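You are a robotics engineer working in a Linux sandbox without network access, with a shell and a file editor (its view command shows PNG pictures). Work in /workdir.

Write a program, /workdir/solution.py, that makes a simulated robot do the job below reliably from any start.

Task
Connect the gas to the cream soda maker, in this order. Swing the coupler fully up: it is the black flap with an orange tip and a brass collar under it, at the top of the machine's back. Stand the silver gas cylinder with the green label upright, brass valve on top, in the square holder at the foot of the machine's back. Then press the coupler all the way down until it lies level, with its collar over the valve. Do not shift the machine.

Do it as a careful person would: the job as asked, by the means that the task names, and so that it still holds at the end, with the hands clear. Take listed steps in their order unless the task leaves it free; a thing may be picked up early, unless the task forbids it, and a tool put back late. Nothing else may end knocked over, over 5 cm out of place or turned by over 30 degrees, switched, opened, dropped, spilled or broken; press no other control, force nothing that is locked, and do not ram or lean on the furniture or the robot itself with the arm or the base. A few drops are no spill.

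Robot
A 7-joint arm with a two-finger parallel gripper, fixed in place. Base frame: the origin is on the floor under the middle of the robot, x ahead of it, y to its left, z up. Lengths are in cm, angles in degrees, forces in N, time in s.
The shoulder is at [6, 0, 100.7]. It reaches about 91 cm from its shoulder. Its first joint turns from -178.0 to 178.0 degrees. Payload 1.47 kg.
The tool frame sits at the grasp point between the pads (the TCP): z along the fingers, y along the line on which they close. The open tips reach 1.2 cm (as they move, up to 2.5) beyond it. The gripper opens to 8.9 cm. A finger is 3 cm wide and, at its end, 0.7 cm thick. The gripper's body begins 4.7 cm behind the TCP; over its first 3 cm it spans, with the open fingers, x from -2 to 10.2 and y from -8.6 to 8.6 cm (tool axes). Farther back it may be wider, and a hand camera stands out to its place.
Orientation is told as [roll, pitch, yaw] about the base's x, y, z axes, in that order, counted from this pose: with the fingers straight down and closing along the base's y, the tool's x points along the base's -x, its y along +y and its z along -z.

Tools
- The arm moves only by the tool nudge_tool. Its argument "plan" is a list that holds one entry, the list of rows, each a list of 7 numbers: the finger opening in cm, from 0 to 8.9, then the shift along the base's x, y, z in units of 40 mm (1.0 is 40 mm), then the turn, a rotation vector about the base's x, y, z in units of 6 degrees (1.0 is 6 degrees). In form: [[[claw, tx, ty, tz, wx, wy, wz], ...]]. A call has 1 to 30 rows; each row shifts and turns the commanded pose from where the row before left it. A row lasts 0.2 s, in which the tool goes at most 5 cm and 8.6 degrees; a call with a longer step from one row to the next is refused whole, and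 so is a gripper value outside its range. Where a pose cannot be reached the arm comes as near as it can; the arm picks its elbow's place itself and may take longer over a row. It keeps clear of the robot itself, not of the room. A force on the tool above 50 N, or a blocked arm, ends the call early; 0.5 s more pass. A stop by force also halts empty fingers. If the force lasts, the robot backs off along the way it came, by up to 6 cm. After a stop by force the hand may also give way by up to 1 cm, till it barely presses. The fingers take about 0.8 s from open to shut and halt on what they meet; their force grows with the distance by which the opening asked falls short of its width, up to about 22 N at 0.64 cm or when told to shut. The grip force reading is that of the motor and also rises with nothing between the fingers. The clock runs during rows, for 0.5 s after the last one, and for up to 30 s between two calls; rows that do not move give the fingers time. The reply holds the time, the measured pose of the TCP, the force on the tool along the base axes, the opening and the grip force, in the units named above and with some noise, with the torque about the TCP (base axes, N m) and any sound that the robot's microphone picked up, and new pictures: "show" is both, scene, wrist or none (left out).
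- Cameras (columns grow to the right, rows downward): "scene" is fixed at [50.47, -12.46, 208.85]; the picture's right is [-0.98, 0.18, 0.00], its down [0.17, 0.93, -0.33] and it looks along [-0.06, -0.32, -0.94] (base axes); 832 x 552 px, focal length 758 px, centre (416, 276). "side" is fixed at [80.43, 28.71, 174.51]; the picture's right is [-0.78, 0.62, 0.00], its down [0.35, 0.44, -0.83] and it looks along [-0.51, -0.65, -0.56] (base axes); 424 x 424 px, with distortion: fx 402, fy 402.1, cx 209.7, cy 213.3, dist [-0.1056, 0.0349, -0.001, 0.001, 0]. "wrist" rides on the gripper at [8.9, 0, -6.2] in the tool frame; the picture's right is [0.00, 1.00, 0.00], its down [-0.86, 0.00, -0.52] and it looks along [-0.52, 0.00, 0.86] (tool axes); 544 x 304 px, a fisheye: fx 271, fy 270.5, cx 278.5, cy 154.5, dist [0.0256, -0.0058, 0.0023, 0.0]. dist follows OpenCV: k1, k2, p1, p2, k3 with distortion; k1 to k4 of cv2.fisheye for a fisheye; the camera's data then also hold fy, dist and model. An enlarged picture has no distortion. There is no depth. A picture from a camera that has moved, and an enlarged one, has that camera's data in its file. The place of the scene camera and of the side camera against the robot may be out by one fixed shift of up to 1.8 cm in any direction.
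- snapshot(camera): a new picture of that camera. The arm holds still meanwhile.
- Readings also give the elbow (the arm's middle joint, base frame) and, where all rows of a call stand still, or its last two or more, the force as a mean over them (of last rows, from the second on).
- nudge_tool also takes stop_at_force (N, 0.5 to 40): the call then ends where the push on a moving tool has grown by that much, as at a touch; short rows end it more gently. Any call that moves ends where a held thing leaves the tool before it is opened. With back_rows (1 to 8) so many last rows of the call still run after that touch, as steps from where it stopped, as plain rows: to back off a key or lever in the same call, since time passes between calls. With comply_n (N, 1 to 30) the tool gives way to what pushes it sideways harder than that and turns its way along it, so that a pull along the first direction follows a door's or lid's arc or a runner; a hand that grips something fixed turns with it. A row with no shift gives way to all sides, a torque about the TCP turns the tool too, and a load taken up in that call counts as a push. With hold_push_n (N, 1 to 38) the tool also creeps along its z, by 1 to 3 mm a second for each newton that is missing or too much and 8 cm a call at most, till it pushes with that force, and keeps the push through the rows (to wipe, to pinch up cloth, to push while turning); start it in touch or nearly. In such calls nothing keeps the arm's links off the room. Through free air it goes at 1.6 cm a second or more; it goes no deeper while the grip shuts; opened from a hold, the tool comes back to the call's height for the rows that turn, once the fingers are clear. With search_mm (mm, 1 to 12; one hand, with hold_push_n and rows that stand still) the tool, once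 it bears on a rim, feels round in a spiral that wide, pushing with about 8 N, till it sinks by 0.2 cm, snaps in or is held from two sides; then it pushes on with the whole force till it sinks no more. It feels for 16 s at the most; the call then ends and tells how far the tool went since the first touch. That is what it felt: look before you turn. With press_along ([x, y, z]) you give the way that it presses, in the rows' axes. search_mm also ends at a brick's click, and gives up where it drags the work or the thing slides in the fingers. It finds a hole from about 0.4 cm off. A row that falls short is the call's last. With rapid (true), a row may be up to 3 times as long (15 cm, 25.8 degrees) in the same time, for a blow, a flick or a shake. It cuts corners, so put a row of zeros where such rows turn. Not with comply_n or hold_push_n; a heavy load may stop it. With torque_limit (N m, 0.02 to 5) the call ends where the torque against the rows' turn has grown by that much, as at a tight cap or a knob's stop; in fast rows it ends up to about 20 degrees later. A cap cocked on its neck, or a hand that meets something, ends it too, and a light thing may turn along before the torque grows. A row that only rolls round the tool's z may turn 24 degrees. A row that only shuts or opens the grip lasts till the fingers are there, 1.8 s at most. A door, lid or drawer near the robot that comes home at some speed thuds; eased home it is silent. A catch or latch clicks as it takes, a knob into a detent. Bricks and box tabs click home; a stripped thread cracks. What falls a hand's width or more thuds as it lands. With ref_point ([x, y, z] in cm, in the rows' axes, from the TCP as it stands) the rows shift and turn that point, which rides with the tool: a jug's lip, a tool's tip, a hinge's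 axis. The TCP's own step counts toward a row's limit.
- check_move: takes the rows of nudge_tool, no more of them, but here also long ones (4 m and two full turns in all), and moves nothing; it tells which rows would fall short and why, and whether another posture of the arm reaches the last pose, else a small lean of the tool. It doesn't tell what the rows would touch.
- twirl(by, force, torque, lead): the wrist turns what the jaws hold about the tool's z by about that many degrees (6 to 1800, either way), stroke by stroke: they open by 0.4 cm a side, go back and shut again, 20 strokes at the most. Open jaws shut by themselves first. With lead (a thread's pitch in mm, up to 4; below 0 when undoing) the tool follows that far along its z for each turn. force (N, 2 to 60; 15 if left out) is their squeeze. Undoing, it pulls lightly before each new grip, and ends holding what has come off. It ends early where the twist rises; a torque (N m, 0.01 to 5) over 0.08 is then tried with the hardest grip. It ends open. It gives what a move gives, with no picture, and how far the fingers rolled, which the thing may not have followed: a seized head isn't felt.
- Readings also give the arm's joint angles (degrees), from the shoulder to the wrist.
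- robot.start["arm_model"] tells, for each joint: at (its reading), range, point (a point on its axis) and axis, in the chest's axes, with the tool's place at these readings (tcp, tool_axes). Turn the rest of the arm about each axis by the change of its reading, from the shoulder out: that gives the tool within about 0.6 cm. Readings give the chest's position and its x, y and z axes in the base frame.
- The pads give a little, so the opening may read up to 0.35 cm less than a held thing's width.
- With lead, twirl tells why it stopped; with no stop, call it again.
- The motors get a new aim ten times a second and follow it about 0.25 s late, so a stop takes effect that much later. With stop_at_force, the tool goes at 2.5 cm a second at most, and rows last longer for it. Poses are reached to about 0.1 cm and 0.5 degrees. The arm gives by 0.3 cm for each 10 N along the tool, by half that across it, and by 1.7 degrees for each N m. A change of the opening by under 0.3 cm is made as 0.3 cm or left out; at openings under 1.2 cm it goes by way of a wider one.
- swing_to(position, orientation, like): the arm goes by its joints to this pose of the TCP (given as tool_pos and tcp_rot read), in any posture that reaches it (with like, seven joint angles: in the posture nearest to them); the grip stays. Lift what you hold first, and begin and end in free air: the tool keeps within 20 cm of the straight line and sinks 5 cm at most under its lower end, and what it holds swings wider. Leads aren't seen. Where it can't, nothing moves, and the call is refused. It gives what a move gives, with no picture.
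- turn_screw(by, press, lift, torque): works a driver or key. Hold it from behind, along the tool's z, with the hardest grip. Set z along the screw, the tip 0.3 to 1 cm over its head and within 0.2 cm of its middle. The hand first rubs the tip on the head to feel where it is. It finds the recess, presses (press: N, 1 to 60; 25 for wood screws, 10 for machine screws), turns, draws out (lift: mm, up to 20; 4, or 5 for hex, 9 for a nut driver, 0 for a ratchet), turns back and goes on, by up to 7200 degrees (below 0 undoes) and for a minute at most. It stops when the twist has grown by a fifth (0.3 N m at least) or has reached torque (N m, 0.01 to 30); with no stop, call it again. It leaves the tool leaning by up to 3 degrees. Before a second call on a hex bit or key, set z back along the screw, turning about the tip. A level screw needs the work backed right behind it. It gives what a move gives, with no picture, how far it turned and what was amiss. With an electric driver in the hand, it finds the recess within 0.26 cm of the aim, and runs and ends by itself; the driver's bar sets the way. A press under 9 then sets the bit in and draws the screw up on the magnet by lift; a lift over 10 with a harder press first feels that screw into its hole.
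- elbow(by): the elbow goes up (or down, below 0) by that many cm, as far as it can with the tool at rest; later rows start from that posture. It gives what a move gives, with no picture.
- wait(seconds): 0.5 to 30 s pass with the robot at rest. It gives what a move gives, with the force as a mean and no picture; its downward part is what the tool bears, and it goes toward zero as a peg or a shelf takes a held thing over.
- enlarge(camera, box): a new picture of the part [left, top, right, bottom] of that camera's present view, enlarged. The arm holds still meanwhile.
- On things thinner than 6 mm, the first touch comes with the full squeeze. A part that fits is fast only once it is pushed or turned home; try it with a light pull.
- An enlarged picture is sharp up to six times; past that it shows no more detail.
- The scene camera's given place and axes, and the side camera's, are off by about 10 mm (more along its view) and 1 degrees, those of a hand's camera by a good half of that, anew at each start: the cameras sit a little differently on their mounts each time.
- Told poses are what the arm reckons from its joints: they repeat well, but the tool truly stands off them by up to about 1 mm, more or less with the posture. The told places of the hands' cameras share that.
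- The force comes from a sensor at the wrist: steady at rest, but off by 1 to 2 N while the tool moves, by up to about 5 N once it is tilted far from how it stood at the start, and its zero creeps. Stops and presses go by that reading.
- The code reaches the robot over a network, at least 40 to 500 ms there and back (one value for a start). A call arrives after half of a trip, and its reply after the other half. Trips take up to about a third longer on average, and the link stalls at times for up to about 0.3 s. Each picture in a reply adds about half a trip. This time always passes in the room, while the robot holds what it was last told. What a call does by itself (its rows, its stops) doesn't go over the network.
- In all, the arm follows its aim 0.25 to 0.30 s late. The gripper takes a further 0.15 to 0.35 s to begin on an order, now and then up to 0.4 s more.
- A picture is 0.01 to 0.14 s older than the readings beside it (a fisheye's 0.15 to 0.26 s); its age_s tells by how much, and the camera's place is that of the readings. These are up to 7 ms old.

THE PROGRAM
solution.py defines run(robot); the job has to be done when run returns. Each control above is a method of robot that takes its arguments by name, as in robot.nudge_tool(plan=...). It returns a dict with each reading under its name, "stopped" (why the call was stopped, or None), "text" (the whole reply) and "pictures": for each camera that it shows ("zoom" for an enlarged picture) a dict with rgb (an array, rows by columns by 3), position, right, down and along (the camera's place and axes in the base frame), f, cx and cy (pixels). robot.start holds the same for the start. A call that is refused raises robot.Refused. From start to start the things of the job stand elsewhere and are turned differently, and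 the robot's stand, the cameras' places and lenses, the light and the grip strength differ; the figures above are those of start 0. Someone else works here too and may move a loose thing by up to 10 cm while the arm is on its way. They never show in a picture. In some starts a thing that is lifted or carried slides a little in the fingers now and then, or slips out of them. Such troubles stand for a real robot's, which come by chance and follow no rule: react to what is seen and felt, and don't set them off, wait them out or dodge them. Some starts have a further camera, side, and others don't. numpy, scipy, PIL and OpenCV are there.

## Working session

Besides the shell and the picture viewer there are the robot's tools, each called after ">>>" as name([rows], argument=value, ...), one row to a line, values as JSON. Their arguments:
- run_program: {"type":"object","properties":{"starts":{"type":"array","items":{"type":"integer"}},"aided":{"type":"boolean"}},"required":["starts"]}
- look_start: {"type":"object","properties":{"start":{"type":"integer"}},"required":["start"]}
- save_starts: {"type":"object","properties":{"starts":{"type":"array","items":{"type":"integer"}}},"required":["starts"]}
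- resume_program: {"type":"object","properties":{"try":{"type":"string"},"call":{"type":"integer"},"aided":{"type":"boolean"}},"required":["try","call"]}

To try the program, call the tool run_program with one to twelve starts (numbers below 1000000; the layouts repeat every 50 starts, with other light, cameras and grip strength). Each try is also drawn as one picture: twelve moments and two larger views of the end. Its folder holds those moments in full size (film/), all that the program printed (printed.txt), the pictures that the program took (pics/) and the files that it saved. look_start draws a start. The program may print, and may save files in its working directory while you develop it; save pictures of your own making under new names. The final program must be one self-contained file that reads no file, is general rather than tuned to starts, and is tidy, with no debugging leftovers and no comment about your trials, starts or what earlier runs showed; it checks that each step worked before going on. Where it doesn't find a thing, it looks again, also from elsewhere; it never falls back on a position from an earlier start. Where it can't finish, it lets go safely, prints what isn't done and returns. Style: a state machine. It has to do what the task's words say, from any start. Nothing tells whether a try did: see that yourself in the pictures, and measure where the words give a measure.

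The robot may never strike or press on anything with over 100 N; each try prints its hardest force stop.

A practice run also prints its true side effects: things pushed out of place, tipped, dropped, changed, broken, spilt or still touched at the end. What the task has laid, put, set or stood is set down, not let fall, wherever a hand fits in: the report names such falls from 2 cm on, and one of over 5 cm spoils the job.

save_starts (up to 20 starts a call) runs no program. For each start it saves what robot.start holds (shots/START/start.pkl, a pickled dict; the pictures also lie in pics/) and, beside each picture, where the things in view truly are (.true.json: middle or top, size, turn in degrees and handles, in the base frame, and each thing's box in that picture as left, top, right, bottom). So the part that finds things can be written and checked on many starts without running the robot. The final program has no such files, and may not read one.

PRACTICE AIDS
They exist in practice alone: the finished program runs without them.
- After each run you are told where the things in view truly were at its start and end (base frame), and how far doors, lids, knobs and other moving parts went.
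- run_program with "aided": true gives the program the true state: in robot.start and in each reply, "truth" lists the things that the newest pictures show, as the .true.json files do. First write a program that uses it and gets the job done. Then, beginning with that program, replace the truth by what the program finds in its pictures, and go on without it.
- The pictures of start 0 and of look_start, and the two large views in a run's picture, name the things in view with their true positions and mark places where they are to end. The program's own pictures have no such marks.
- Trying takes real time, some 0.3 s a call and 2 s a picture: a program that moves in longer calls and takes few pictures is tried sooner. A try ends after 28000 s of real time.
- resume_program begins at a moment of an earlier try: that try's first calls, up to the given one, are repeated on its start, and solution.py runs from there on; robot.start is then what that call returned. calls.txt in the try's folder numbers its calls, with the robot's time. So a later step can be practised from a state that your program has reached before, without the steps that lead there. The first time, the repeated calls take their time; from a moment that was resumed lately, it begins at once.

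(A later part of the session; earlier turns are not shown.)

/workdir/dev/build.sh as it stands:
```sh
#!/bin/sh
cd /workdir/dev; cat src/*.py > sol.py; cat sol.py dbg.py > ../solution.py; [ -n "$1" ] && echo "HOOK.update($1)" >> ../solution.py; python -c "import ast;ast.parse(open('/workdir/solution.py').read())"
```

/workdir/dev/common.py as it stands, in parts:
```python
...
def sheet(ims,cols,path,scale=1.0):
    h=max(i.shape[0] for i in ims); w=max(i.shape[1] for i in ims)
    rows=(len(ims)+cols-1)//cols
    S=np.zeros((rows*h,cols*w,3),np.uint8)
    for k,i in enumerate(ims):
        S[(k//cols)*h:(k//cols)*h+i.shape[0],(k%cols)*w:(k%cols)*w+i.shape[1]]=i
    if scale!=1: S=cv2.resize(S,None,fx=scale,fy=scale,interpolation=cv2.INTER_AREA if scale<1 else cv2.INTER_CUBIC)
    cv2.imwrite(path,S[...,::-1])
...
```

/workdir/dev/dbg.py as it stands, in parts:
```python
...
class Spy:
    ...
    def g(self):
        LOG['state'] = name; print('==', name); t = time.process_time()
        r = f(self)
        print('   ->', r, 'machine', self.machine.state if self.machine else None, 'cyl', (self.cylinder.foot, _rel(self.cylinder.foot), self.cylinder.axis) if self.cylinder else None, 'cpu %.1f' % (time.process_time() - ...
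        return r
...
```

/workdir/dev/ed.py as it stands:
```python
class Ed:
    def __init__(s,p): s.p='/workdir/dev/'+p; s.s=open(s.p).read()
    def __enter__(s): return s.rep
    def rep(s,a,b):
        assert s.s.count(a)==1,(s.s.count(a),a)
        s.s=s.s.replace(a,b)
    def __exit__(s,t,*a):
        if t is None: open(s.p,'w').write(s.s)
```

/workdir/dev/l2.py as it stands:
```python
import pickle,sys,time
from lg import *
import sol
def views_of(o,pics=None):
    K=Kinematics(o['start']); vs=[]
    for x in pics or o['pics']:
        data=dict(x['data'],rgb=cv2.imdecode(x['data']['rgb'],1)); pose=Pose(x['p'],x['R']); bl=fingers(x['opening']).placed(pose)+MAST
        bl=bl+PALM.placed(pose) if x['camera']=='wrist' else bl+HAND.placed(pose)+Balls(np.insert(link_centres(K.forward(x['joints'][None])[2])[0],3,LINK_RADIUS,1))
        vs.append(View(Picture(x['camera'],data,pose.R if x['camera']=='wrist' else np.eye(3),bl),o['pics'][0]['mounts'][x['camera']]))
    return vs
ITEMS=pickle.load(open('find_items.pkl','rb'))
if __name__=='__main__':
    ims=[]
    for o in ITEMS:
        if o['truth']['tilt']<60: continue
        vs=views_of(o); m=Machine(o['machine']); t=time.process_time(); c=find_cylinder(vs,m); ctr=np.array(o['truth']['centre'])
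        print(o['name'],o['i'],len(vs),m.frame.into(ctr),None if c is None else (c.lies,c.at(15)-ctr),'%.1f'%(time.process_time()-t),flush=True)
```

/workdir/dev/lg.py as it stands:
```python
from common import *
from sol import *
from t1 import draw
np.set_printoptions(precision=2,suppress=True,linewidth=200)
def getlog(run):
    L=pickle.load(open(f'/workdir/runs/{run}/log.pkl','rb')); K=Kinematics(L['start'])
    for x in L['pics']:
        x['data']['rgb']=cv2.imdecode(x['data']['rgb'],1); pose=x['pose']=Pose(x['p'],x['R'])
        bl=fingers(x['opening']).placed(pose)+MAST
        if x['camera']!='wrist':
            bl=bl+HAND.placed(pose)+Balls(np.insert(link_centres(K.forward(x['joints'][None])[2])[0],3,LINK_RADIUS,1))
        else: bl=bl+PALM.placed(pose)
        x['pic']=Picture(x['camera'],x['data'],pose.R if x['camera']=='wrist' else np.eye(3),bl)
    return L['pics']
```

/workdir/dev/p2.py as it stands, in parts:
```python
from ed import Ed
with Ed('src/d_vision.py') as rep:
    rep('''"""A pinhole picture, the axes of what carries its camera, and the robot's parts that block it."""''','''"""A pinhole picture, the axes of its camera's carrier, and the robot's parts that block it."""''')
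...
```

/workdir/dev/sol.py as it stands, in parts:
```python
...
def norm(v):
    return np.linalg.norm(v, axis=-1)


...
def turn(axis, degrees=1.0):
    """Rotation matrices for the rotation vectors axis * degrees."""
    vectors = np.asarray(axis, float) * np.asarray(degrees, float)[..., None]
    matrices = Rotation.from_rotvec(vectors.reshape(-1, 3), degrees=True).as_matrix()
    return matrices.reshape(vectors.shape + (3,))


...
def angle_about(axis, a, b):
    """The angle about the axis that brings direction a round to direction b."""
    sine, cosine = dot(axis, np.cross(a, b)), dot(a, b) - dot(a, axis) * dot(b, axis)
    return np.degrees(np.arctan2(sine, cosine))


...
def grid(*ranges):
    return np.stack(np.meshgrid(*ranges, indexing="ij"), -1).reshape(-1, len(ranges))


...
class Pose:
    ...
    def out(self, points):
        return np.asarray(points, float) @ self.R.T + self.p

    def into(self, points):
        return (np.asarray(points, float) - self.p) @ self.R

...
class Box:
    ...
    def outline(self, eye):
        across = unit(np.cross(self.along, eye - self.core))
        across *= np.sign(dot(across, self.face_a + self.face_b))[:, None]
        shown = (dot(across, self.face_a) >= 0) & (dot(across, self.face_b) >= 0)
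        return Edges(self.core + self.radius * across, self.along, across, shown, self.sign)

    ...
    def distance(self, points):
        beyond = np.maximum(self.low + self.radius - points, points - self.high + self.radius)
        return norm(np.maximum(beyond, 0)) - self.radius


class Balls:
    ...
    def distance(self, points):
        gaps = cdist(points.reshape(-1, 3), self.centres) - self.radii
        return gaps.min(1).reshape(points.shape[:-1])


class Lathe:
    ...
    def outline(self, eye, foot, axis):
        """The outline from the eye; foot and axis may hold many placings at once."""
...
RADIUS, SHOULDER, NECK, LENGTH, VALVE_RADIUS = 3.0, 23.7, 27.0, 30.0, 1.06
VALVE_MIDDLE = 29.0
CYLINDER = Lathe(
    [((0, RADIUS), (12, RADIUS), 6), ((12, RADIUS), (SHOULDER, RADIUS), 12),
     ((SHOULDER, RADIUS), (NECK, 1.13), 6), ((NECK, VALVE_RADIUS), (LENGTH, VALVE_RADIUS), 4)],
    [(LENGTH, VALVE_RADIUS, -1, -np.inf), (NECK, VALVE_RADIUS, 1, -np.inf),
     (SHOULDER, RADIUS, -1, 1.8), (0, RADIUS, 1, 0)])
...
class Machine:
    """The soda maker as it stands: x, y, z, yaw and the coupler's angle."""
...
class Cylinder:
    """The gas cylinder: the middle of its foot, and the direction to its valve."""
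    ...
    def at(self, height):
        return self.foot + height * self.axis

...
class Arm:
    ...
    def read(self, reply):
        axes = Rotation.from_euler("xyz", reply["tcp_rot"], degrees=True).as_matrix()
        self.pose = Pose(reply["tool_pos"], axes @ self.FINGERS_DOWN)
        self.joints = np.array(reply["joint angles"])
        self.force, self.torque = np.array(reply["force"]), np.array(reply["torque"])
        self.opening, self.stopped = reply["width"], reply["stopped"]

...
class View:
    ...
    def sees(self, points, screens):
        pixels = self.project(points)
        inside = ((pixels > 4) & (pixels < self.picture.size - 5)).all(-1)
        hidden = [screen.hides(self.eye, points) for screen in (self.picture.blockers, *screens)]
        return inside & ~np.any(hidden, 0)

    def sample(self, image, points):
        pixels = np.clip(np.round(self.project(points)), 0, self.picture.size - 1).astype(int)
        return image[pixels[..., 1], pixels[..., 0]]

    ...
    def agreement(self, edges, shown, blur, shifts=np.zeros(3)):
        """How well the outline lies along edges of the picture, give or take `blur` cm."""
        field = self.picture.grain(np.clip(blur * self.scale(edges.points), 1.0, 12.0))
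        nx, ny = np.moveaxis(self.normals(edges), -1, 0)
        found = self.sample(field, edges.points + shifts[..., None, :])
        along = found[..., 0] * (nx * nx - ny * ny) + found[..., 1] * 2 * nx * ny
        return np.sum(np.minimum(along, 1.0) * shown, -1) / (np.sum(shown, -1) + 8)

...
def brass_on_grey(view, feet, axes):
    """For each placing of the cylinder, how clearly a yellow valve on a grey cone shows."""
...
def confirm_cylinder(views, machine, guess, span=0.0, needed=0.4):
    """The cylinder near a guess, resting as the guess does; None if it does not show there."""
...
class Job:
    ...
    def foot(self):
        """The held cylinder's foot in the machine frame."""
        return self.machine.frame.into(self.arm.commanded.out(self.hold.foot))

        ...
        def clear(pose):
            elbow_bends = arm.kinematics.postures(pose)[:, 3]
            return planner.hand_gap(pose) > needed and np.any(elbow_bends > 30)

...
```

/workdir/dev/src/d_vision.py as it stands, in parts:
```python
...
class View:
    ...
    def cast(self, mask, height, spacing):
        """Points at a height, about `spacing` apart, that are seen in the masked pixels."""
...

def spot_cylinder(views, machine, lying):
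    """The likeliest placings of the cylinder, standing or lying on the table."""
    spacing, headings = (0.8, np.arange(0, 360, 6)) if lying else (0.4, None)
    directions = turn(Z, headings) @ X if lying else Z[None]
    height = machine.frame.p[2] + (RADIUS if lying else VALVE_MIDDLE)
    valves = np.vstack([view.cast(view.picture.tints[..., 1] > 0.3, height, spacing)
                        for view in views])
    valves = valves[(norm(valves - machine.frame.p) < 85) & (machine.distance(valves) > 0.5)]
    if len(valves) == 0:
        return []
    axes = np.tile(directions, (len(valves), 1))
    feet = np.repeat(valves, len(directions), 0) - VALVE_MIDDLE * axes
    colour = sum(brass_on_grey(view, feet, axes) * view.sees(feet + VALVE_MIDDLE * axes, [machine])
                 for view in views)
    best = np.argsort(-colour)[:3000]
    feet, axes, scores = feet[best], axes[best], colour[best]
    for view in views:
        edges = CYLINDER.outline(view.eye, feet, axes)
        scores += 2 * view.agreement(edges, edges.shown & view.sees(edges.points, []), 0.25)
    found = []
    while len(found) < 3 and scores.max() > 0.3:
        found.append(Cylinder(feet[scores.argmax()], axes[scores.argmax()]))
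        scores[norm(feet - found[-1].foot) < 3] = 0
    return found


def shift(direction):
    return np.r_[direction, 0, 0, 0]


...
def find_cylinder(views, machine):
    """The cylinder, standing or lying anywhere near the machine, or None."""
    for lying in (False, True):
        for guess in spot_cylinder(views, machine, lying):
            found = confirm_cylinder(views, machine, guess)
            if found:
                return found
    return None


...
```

View /workdir/dev/a.png

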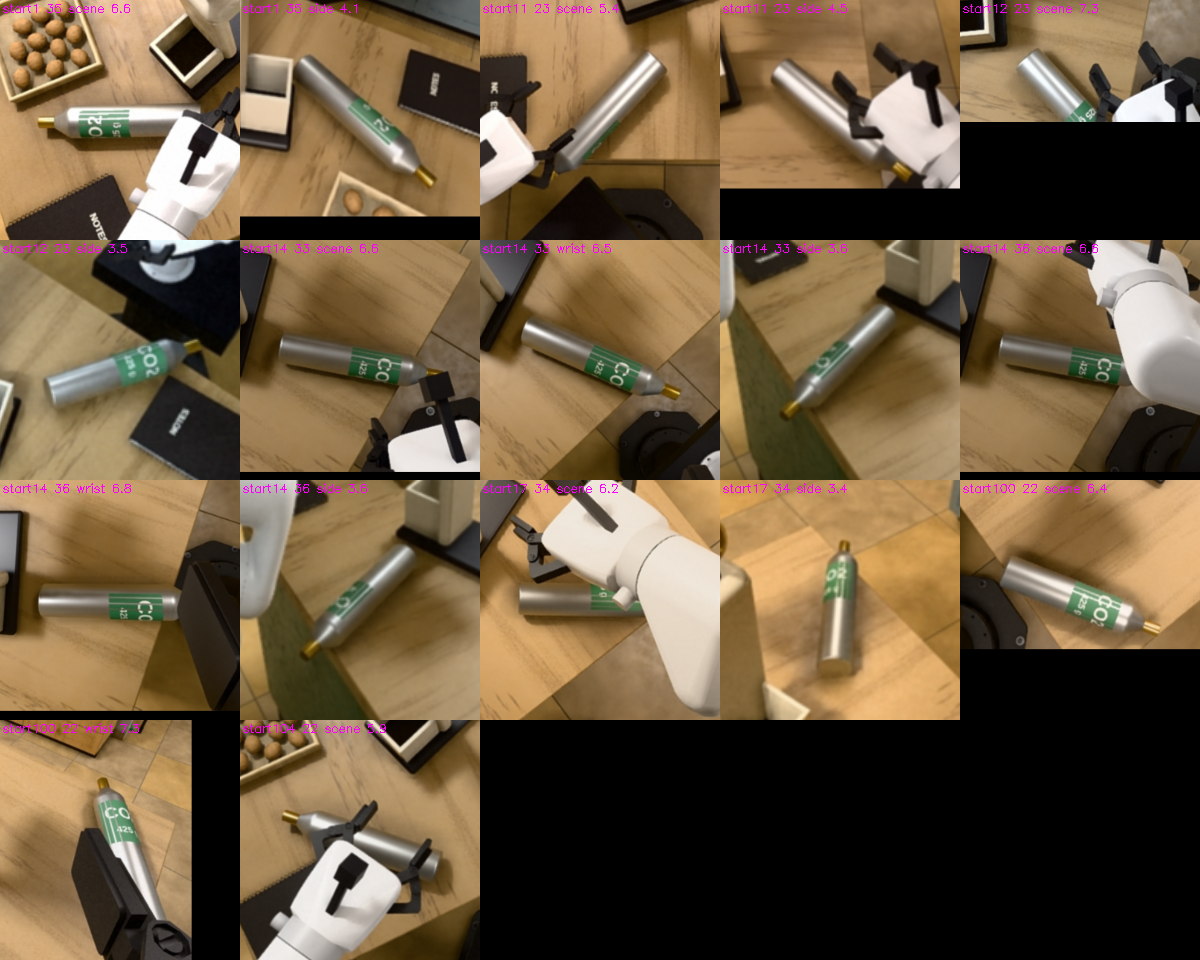

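```bash
cd /workdir/dev; cat > l4.py <<'EOF'
from l2 import *
def true_lying(o,vs,m):
    ctr=np.array(o['truth']['centre']); axes=turn(Z,np.arange(0,360,2.))@X; feet=ctr-15*axes; s=0
    for v in vs:
        e=CYLINDER.outline(v.eye,feet,axes); s=s+v.agreement(e,e.shown&v.sees(e.points,[m]),0.25)+.3*brass_on_grey(v,feet,axes)
    k=s.argmax(); return Cylinder(feet[k],axes[k])
if __name__=='__main__':
  for o in ITEMS:
    if o['truth']['tilt']<60 or (o['name']=='017_start1' and o['i']>35): continue
    vs=views_of(o); m=Machine(o['machine']); c=true_lying(o,vs,m); row=[]
    for v in vs:
        e=c.outline(v.eye); sh=e.shown&v.sees(e.points,[m])
        if sh.sum()<10: row.append(f'{v.picture.camera[:2]} -'.ljust(60)); continue
        body=np.array([c.at(h) for h in np.arange(1,12,1.)]); valve=np.array([c.at(h) for h in (28,28.5,29)])
        side=np.cross(Z,c.axis); fl=np.vstack([body+6*side,body-6*side])
        t=lambda p:np.median(v.sample(v.picture.tints,p),0)[:2].round(2)
        row.append(f'{v.picture.camera[:2]} {sh.sum()} ag {v.agreement(e,sh,.15):.2f} br {brass_on_grey(v,c.foot[None],c.axis[None])[0]:.2f} {t(body)}{t(valve)}{t(fl)}'.ljust(60))
    r=confirm_cylinder(vs,m,c)
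    print(o['name'][4:],o['i'],*row,r is not None)
EOF
OMP_NUM_THREADS=1 python l4.py
```

```text
start1 35 sc 66 ag 0.35 br 0.98 [-0.19 -0.32][0.1  1.26][-0.01 -0.06]  wr -                                                         si 75 ag 0.45 br 0.64 [-0.09 -0.15][0.01 0.36][0.1  0.23]    True
start11 23 sc 52 ag 0.45 br 0.01 [-0.17 -0.34][ 0.02 -0.14][ 0.01 -0.01] wr 10 ag 0.54 br 0.00 [-0.18 -0.29][0.03 0.05][0.02 0.07]    si 41 ag 0.42 br 1.00 [-0.22 -0.4 ][0.06 1.05][0.01 0.03]    True
start11 26 sc -                                                         wr 13 ag 0.27 br 0.29 [-0.18 -0.33][0.1  0.71][0. 0.]        si 74 ag 0.43 br 0.99 [-0.21 -0.38][0.07 1.  ][0.01 0.04]    True
start11 29 sc 37 ag 0.38 br 0.00 [-0.17 -0.33][-0.17 -0.36][ 0.01 -0.  ] wr 30 ag 0.44 br 0.93 [-0.18 -0.32][0.06 1.07][-0. -0.]      si 77 ag 0.46 br 1.00 [-0.21 -0.39][0.07 1.02][0.01 0.02]    True
start11 33 sc 15 ag 0.34 br 0.00 [-0.18 -0.34][-0.17 -0.36][ 0.   -0.01] wr 71 ag 0.50 br 1.00 [-0.19 -0.3 ][0.06 1.3 ][-0.01  0.03]  si 77 ag 0.47 br 1.00 [-0.21 -0.39][0.06 1.04][0.01 0.02]    True
start11 38 sc 19 ag 0.36 br 0.00 [-0.18 -0.34][-0.18 -0.37][ 0.01 -0.01] wr 70 ag 0.52 br 1.00 [-0.19 -0.3 ][0.05 1.29][-0.01  0.04]  si 76 ag 0.47 br 1.00 [-0.22 -0.4 ][0.07 1.04][0.02 0.04]    True
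start11 43 sc 19 ag 0.32 br 0.00 [-0.17 -0.34][-0.17 -0.36][ 0.01 -0.02] wr 70 ag 0.45 br 1.00 [-0.19 -0.29][0.07 1.25][-0.    0.03]  si 76 ag 0.47 br 0.95 [-0.22 -0.39][0.06 1.03][0.02 0.04]    True
start11 48 sc 28 ag 0.35 br 0.95 [-0.18 -0.35][0.06 1.17][ 0.   -0.02]  wr 70 ag 0.49 br 1.00 [-0.2 -0.3][0.07 1.39][-0.    0.04]    si 70 ag 0.45 br 0.97 [-0.2  -0.39][0.07 1.1 ][0. 0.]        True
start12 23 sc 20 ag 0.33 br 0.00 [-0.15 -0.26][-0.16 -0.3 ][0.03 0.04]  wr 11 ag 0.11 br 0.22 [-0.09 -0.16][0.07 0.26][-0.01 -0.05]  si 70 ag 0.20 br 1.00 [0.   0.01][0.11 0.67][0.01 0.01]      False
start12 26 sc 21 ag 0.49 br 0.06 [-0.16 -0.28][0.05 0.1 ][0.02 0.03]    wr 10 ag 0.34 br 0.00 [-0.15 -0.29][0.05 0.08][0.01 0.01]    si 70 ag 0.42 br 1.00 [-0.15 -0.28][0.12 1.5 ][0.02 0.07]    True
start15 29 sc 37 ag 0.25 br 0.95 [-0.16 -0.32][0.13 1.54][ 0.01 -0.01]  wr 68 ag 0.26 br 1.00 [-0.11 -0.23][0.11 1.54][0.02 0.04]    si 68 ag 0.35 br 1.00 [-0.16 -0.3 ][0.06 0.84][0.03 0.08]    True
start14 30 sc 77 ag 0.35 br 1.00 [-0.16 -0.32][0.09 1.11][0.02 0.04]    wr 16 ag 0.24 br 1.00 [-0.14 -0.28][0.1  1.43][0.03 0.07]    si 77 ag 0.47 br 0.60 [-0.07 -0.17][0.17 1.07][0.13 0.31]    True
start14 33 sc 45 ag 0.35 br 0.72 [-0.16 -0.31][0.1  0.42][0.02 0.05]    wr 77 ag 0.37 br 1.00 [-0.19 -0.35][0.08 1.28][-0.   -0.01]  si 77 ag 0.46 br 0.57 [-0.07 -0.16][0.16 1.07][0.13 0.34]    True
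start14 36 sc 36 ag 0.37 br 0.00 [-0.15 -0.31][-0.15 -0.32][0.02 0.06]  wr 41 ag 0.39 br 0.00 [-0.17 -0.36][-0.06 -0.16][0.01 0.01]  si 77 ag 0.46 br 0.53 [-0.07 -0.16][0.17 1.07][0.14 0.33]    True
start14 39 sc 77 ag 0.34 br 1.00 [-0.16 -0.31][0.08 0.98][0.02 0.04]    wr 20 ag 0.31 br 0.00 [-0.14 -0.29][0.06 0.45][0.02 0.06]    si 77 ag 0.46 br 0.61 [-0.07 -0.16][0.16 1.07][0.14 0.33]    True
start14 42 sc 32 ag 0.41 br 0.00 [-0.15 -0.3 ][-0.11 -0.25][0.02 0.05]  wr 16 ag 0.28 br 0.00 [-0.17 -0.32][-0.07 -0.18][0.02 0.06]  si 77 ag 0.47 br 0.55 [-0.07 -0.16][0.17 1.09][0.14 0.34]    True
start17 22 sc 70 ag 0.48 br 0.93 [-0.13 -0.23][0.06 0.78][0.03 0.11]    wr 70 ag 0.58 br 0.97 [-0.13 -0.23][0.04 0.69][0.01 0.02]    si 70 ag 0.38 br 0.99 [-0.18 -0.32][-0.06  0.07][-0.   -0.04] True
start17 25 sc 70 ag 0.48 br 0.93 [-0.13 -0.23][0.06 0.75][0.03 0.1 ]    wr 77 ag 0.52 br 1.00 [-0.13 -0.23][-0.07  0.09][0.02 0.05]  si 70 ag 0.37 br 0.97 [-0.18 -0.32][-0.05  0.07][-0.   -0.04] True
start17 28 sc 22 ag 0.42 br 0.00 [-0.13 -0.22][-0.18 -0.33][0.04 0.11]  wr 73 ag 0.38 br 1.00 [-0.12 -0.23][0.09 1.17][0.04 0.14]    si 70 ag 0.38 br 0.97 [-0.19 -0.33][-0.07  0.07][-0.   -0.04] True
start17 31 sc 70 ag 0.48 br 0.90 [-0.12 -0.23][0.06 0.76][0.04 0.11]    wr 10 ag 0.46 br 0.00 [-0.15 -0.29][-0.2  -0.23][0.02 0.05]  si 70 ag 0.39 br 0.96 [-0.19 -0.32][-0.06  0.07][-0.   -0.04] True
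start17 34 sc 20 ag 0.45 br 0.00 [-0.12 -0.23][-0.17 -0.3 ][0.01 0.03]  wr 16 ag 0.38 br 0.00 [-0.14 -0.27][-0.   -0.04][0.04 0.14]  si 70 ag 0.39 br 0.97 [-0.19 -0.32][-0.06  0.08][-0.01 -0.04] True
start100 22 sc 77 ag 0.35 br 0.78 [-0.16 -0.29][-0.07 -0.03][0.04 0.09]  wr 57 ag 0.38 br 1.00 [-0.11 -0.28][0.1  1.07][-0.02 -0.04]  True
start104 22 sc 43 ag 0.30 br 1.00 [-0.18 -0.29][0.   0.35][0. 0.]        wr -                                                         False
start104 24 sc 70 ag 0.37 br 1.00 [-0.16 -0.28][-0.1  -0.07][0.01 0.04]  wr -                                                         True
```

```bash
cd /workdir/dev; cat > l5.py <<'EOF'
from l2 import *
from l4 import true_lying
def spot_lying(views, machine):
    """The likeliest placings of the cylinder on its side: a grey bar, with bare table round it."""
    reach = np.arange(-70, 71)
    cells = machine.frame.out(grid(reach, reach, [RADIUS]))
    grey = yellow = 0.0
    for view in views:
        red, yellowness, _ = view.sample(view.picture.tints, cells).T
        seen = view.sees(cells, [machine])
        grey = grey + seen * np.clip(-red / 0.07 - 1, -1, 1)
        yellow = yellow + seen * np.clip(yellowness / 0.6, 0, 1)
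    maps = [np.float32(m).reshape(len(reach), -1) for m in (grey, yellow)]
    near = grid(*[np.arange(-20, 21)] * 2, [0])
    directions, scores = turn(Z, np.arange(0, 360, 4)) @ X, []
    for direction in directions:
        height, aside = near @ direction + LENGTH / 2, norm(np.cross(near, direction))
        half_width = np.interp(height, (-0.5, 0, SHOULDER, NECK), (-3, RADIUS, RADIUS, -0.5))
        body = aside < half_width - 0.5
        round_it = (aside > half_width + 2) & (aside < 7.5) & (np.abs(height - 14) < 18)
        valve = (aside < VALVE_RADIUS) & (np.abs(height - 28.5) < 1.5)
        masks = body / body.sum() - round_it / round_it.sum(), 0.5 * valve / valve.sum()
        scores.append(sum(cv2.filter2D(m, -1, mask.reshape(41, 41)) for m, mask in zip(maps, masks)).ravel())
    scores, found = np.array(scores), []
    while len(found) < 5:
        row, column = np.unravel_index(scores.argmax(), scores.shape)
        axis = machine.frame.R @ directions[row]
        found.append((Cylinder(cells[column] - LENGTH / 2 * axis, axis), scores.max()))
        scores[np.ix_(directions @ directions[row] > 0.9, norm(cells - cells[column]) < 6)] = 0
    return found
if __name__=='__main__':
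  for o in ITEMS:
    if o['truth']['tilt']<60 or (o['name']=='017_start1' and o['i']>35): continue
    vs=views_of(o); m=Machine(o['machine']); c=true_lying(o,vs,m); t=time.process_time()
    for sub in (vs,[v for v in vs if v.picture.camera!='side']):
        f=spot_lying(sub,m)
        print(o['name'][4:],o['i'],len(sub),[(round(float(s),1),round(float(norm(g.at(15)-c.at(15))),1),round(float(angle_about(Z,c.axis,g.axis)))) for g,s in f[:3]],end=' | ')
    print('%.1f'%(time.process_time()-t))
EOF
OMP_NUM_THREADS=1 python l5.py
```

```text
start1 35 3 [(3.3, 0.9, -1), (2.6, 5.3, 175), (2.2, 6.7, 11)] | start1 35 2 [(1.8, 0.5, 3), (1.6, 3.3, -169), (1.4, 31.7, 87)] | 0.6
start11 23 3 [(4.1, 6.9, -179), (3.5, 1.3, 5), (2.9, 36.4, 17)] | start11 23 2 [(2.7, 6.0, -179), (2.5, 68.8, -143), (2.4, 76.1, -155)] | 0.6
start11 26 3 [(3.3, 8.3, -177), (3.3, 35.8, 7), (2.7, 0.3, -1)] | start11 26 2 [(2.7, 36.4, 19), (2.0, 31.2, 39), (2.0, 31.6, -9)] | 0.6
start11 29 3 [(4.5, 8.3, -179), (4.1, 0.3, -3), (3.3, 1.6, 177)] | start11 29 2 [(2.9, 8.3, -179), (2.6, 36.4, 17), (2.2, 1.6, -3)] | 0.6
start11 33 3 [(4.5, 0.3, -3), (4.1, 6.0, -179), (2.9, 0.7, 177)] | start11 33 2 [(2.6, 0.7, -3), (2.3, 6.0, -179), (1.8, 0.7, 177)] | 0.6
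start11 38 3 [(4.6, 0.3, -3), (4.2, 6.0, -179), (3.0, 6.9, 1)] | start11 38 2 [(2.8, 0.7, -3), (2.4, 6.0, -179), (1.9, 6.0, 1)] | 0.6
start11 43 3 [(4.5, 0.3, -3), (4.1, 6.0, -179), (3.0, 6.9, 1)] | start11 43 2 [(2.7, 0.7, -3), (2.4, 6.0, -179), (1.9, 6.0, -3)] | 0.6
start11 48 3 [(4.5, 0.3, -3), (4.0, 6.0, -179), (2.9, 1.3, -179)] | start11 48 2 [(3.0, 0.7, -3), (2.6, 8.3, -179), (2.4, 1.6, -179)] | 0.6
start12 23 3 [(3.4, 5.6, -176), (2.9, 0.8, 8), (2.8, 69.0, -132)] | start12 23 2 [(2.1, 67.6, -136), (2.1, 34.1, -4), (2.0, 74.2, -140)] | 0.6
start12 26 3 [(3.1, 0.6, 0), (3.0, 6.0, 176), (2.8, 34.1, -12)] | start12 26 2 [(2.1, 35.0, -12), (2.0, 40.9, -8), (1.8, 37.2, 20)] | 0.6
start15 29 3 [(3.9, 4.8, -180), (3.7, 0.7, 4), (3.4, 28.8, -64)] | start15 29 2 [(2.6, 29.5, -64), (2.4, 26.6, -72), (2.2, 4.8, -180)] | 0.6
start14 30 3 [(4.2, 4.7, 178), (3.8, 65.7, 154), (3.5, 0.5, -2)] | start14 30 2 [(3.0, 3.7, 178), (2.9, 66.0, 154), (2.6, 66.0, -26)] | 0.6
start14 33 3 [(5.0, 4.7, 178), (4.4, 0.5, 2), (3.3, 6.3, -2)] | start14 33 2 [(3.8, 3.7, 178), (3.0, 0.5, -2), (2.4, 3.3, 178)] | 0.6
start14 36 3 [(4.5, 4.7, 178), (3.5, 0.5, 2), (3.3, 29.1, -46)] | start14 36 2 [(3.3, 3.7, 178), (2.4, 29.6, -58), (2.1, 0.5, -2)] | 0.6
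start14 39 3 [(4.4, 4.7, 178), (3.7, 0.5, -2), (3.3, 66.4, 174)] | start14 39 2 [(3.2, 3.7, 178), (2.4, 0.5, -2), (2.1, 29.6, -58)] | 0.6
start14 42 3 [(3.8, 4.7, 178), (3.7, 68.3, 174), (3.4, 63.5, -10)] | start14 42 2 [(2.5, 3.7, 178), (2.3, 29.7, -46), (2.2, 66.7, 166)] | 0.6
start17 22 3 [(5.4, 1.2, 0), (4.7, 3.3, -180), (3.6, 10.0, 176)] | start17 22 2 [(3.4, 0.5, 0), (2.8, 7.8, 176), (2.5, 29.7, -88)] | 0.6
start17 25 3 [(5.4, 1.2, 0), (4.8, 3.3, -180), (3.7, 10.0, 176)] | start17 25 2 [(3.5, 0.5, 0), (3.0, 7.8, -180), (2.6, 1.1, -180)] | 0.6
start17 28 3 [(4.3, 1.2, 0), (4.1, 3.3, -180), (3.5, 10.0, 176)] | start17 28 2 [(2.6, 29.7, -88), (2.6, 10.0, 176), (2.4, 0.5, 0)] | 0.6
start17 31 3 [(4.2, 1.2, 0), (3.9, 3.3, -180), (3.1, 10.0, 176)] | start17 31 2 [(2.2, 0.5, 0), (2.2, 10.0, 176), (2.0, 3.3, -180)] | 0.6
start17 34 3 [(3.1, 3.3, -180), (3.0, 1.2, 0), (2.7, 31.4, -76)] | start17 34 2 [(2.5, 30.7, -88), (2.3, 98.1, -20), (2.2, 100.0, 156)] | 0.6
start100 22 2 [(3.2, 1.5, -1), (2.7, 4.8, -173), (2.3, 69.7, 59)] | start100 22 2 [(3.2, 1.5, -1), (2.7, 4.8, -173), (2.3, 69.7, 59)] | 0.6
start104 22 2 [(2.6, 62.2, -52), (2.3, 62.2, 128), (2.3, 35.5, 96)] | start104 22 2 [(2.6, 62.2, -52), (2.3, 62.2, 128), (2.3, 35.5, 96)] | 0.6
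start104 24 2 [(2.7, 62.2, -50), (2.5, 62.2, 130), (2.3, 35.5, 98)] | start104 24 2 [(2.7, 62.2, -50), (2.5, 62.2, 130), (2.3, 35.5, 98)] | 0.6
```

```bash
cd /workdir/dev; cat > l6.py <<'EOF'
from l2 import *
from l4 import true_lying
ims=[]
for o in ITEMS:
    if (o['name'],o['i']) in (('022_start14',30),('026_start104',24),('021_start11',29)):
        vs=views_of(o); m=Machine(o['machine']); c=true_lying(o,vs,m); reach=np.arange(-70,71); cells=m.frame.out(grid(reach,reach,[3.]))
        for v in (vs+vs)[:3]:
            red,yel,_=v.sample(v.picture.tints,cells).T; seen=v.sees(cells,[m])
            im=np.dstack([(seen*np.clip(-red/.07-1,-1,1)+1)*127,seen*np.clip(yel/.6,0,1)*255,0*red]).reshape(141,141,3).astype('u1')
            im=cv2.resize(im,None,fx=3,fy=3,interpolation=0)
            for h in (0,30): p=(m.frame.into(c.at(h))[1::-1]+70.5)*3; cv2.circle(im,tuple(int(a) for a in p),2+h//15,(255,255,255),1)
            ims.append(im)
sheet(ims,3,'a.png')
EOF
OMP_NUM_THREADS=1 python l6.py
```

```text
(no output)
```

View /workdir/dev/a.png

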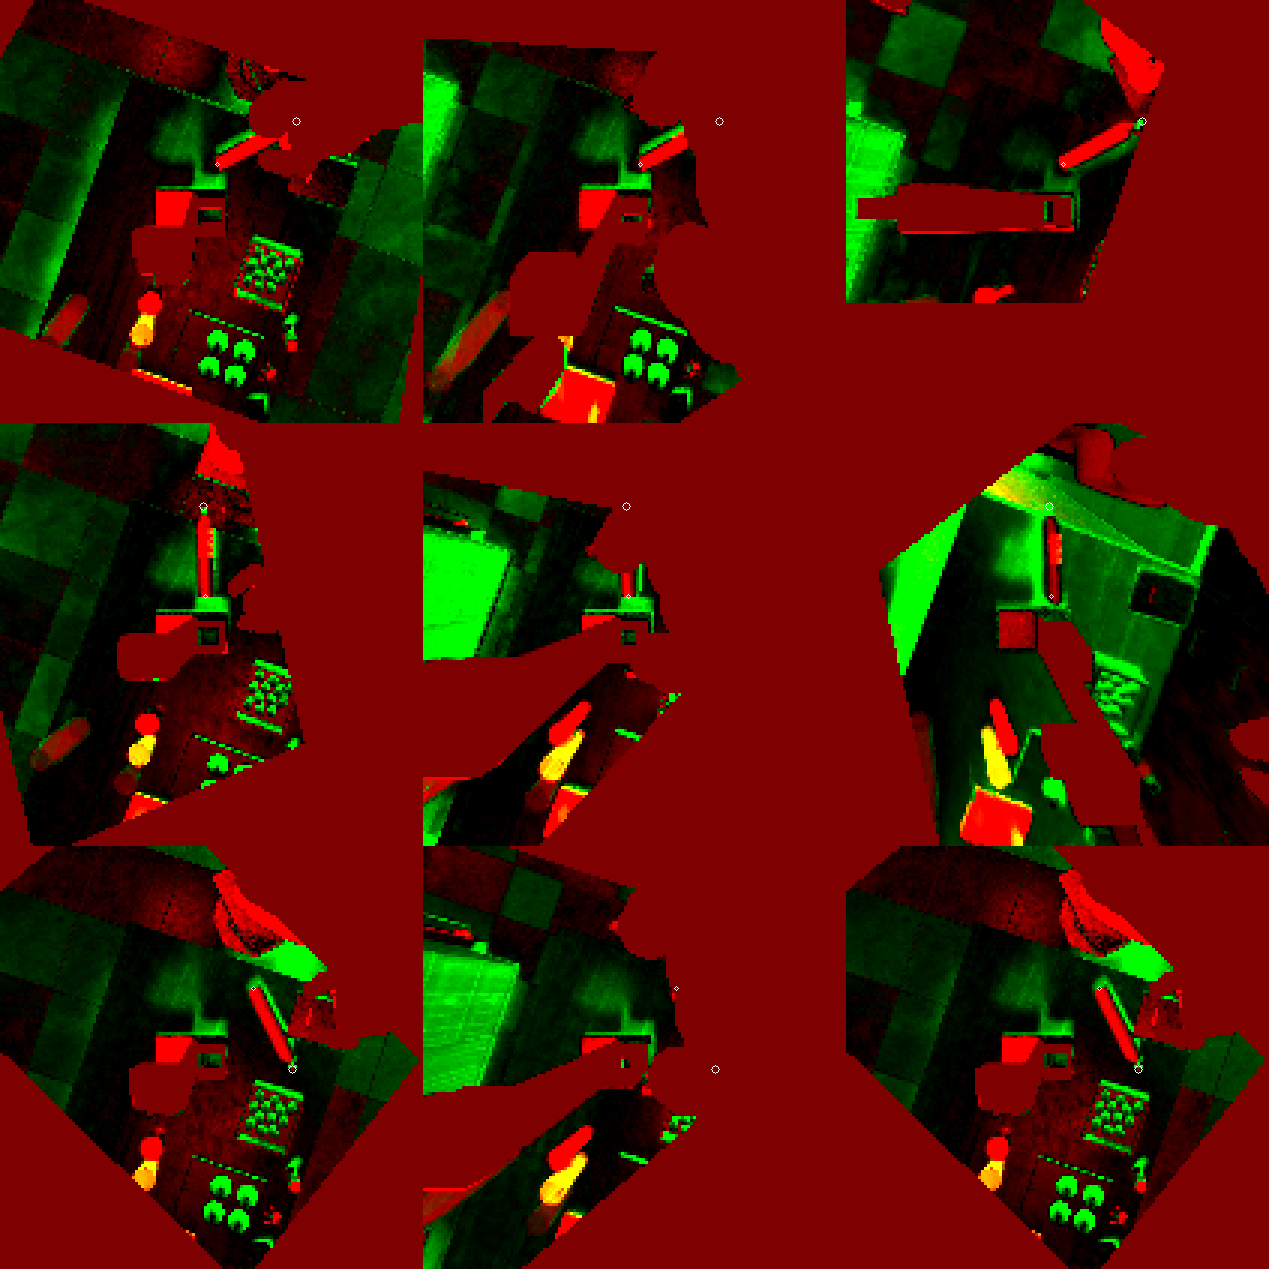

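```bash
cd /workdir/dev; cat > p3.py <<'EOF'
from ed import Ed
src=open('src/d_vision.py').read()
a=src.index('def spot_cylinder('); b=src.index('def shift(direction)')
new='''def standing_placings(views, machine):
    """Feet and axes of the cylinder under anything yellow, and how well the colours fit each."""
    height = machine.frame.p[2] + VALVE_MIDDLE
    valves = np.vstack([view.cast(view.picture.tints[..., 1] > 0.3, height, 0.4) for view in views])
    valves = valves[(norm(valves - machine.frame.p) < 85) & (machine.distance(valves) > 0.5)]
    feet, axes = valves - VALVE_MIDDLE * Z, np.tile(Z, (len(valves), 1))
    colour = sum(brass_on_grey(view, feet, axes) * view.sees(valves, [machine]) for view in views)
    return feet, axes, colour


def lying_placings(views, machine):
    """Feet and axes of the cylinder on its side, and how well each fits a grey bar on the wood."""
    reach, near = np.arange(-70, 71), np.arange(-20, 21)
    middles, offsets = machine.frame.out(grid(reach, reach, [RADIUS])), grid(near, near, [0])
    grey = sum(np.clip(-view.sample(view.picture.tints, middles)[:, 0] / 0.07 - 1, -1, 1)
               * view.sees(middles, [machine]) for view in views).reshape(len(reach), -1)
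    directions, bars = turn(Z, np.arange(0, 360, 4)) @ X, []
    for direction in directions:
        height, aside = offsets @ direction + LENGTH / 2, norm(np.cross(offsets, direction))
        beyond = aside - np.interp(height, (-0.5, 0, SHOULDER, NECK), (-3, RADIUS, RADIUS, 0))
        body, border = beyond < -0.5, (beyond > 2) & (aside < 7.5) & (np.abs(height - 14) < 18)
        pattern = body / body.sum() - border / border.sum()
        bars.append(cv2.filter2D(grey, -1, pattern.reshape(len(near), -1)).ravel())
    bars = np.array(bars) * (machine.distance(middles) > 1)
    rows, columns = np.nonzero(bars > 0.5)
    axes = directions[rows] @ machine.frame.R.T
    return middles[columns] - LENGTH / 2 * axes, axes, bars[rows, columns] / 2


def spot_cylinder(views, machine, placings):
    """The likeliest of many placings of the cylinder, by their colours and outlines."""
    best = np.argsort(-placings[2])[:3000]
    if len(best) == 0:
        return []
    feet, axes, scores = (field[best] for field in placings)
    for view in views:
        edges = CYLINDER.outline(view.eye, feet, axes)
        scores += 2 * view.agreement(edges, edges.shown & view.sees(edges.points, []), 0.25)
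    found = []
    while len(found) < 4 and scores.max() > 0.3:
        found.append(Cylinder(feet[scores.argmax()], axes[scores.argmax()]))
        scores[norm(feet - found[-1].foot) < 3] = 0
    return found


'''
open('src/d_vision.py','w').write(src[:a]+new+src[b:])
with Ed('src/d_vision.py') as rep:
    rep('''    for lying in (False, True):
        for guess in spot_cylinder(views, machine, lying):
''','''    for placings in (standing_placings, lying_placings):
        for guess in spot_cylinder(views, machine, placings(views, machine)):
''')
    rep("def spot_cylinder(views, machine, placings):","def spot_cylinder(views, placings):")
    rep("spot_cylinder(views, machine, placings(views, machine))","spot_cylinder(views, placings(views, machine))")
EOF
python p3.py; sh build.sh; cat > l7.py <<'EOF'
from l2 import *
from l4 import true_lying
part=int(sys.argv[1]); rows=[]
_e=sol.evidence; ev=[]
def e(view,cyl,share,screens):
    r=_e(view,cyl,share,screens); ed=cyl.outline(view.eye); ev.append((view.picture.camera,r,int((ed.shown&view.sees(ed.points,screens)).sum()),cyl)); return r
sol.evidence=e
sel=[o for k,o in enumerate(ITEMS) if o['truth']['tilt']>60 and not(o['name']=='017_start1' and o['i']>35) or (o['truth']['tilt']<3 and o['truth']['centre'][2]<106 and k%3==0)]
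for o in sel[part::2]:
    vs=views_of(o); m=Machine(o['machine']); lies=o['truth']['tilt']>60
    c=true_lying(o,vs,m) if lies else Cylinder(np.array(o['truth']['centre'])-15*Z)
    for sub in (vs,[v for v in vs if v.picture.camera!='side'])[:len(vs)-1]:
        for pl in (standing_placings,lying_placings):
            for k,g in enumerate(spot_cylinder(sub,pl(sub,m))):
                ev.clear(); confirm_cylinder(sub,m,g); f=ev[0][3]
                rows.append(dict(name=o['name'],i=o['i'],n=len(sub),lies=lies,kind=g.lies,k=k,err=float(max(norm(f.foot-c.foot),norm(f.at(30)-c.at(30)))),ev=[x[:3] for x in ev],cyl=(f.foot,f.axis),rel=m.frame.into(f.at(15))))
pickle.dump(rows,open(f'l7_{part}.pkl','wb')); print(len(sel))
EOF
(OMP_NUM_THREADS=1 python l7.py 0 & OMP_NUM_THREADS=1 python l7.py 1; wait)
```

```text
74
74
```

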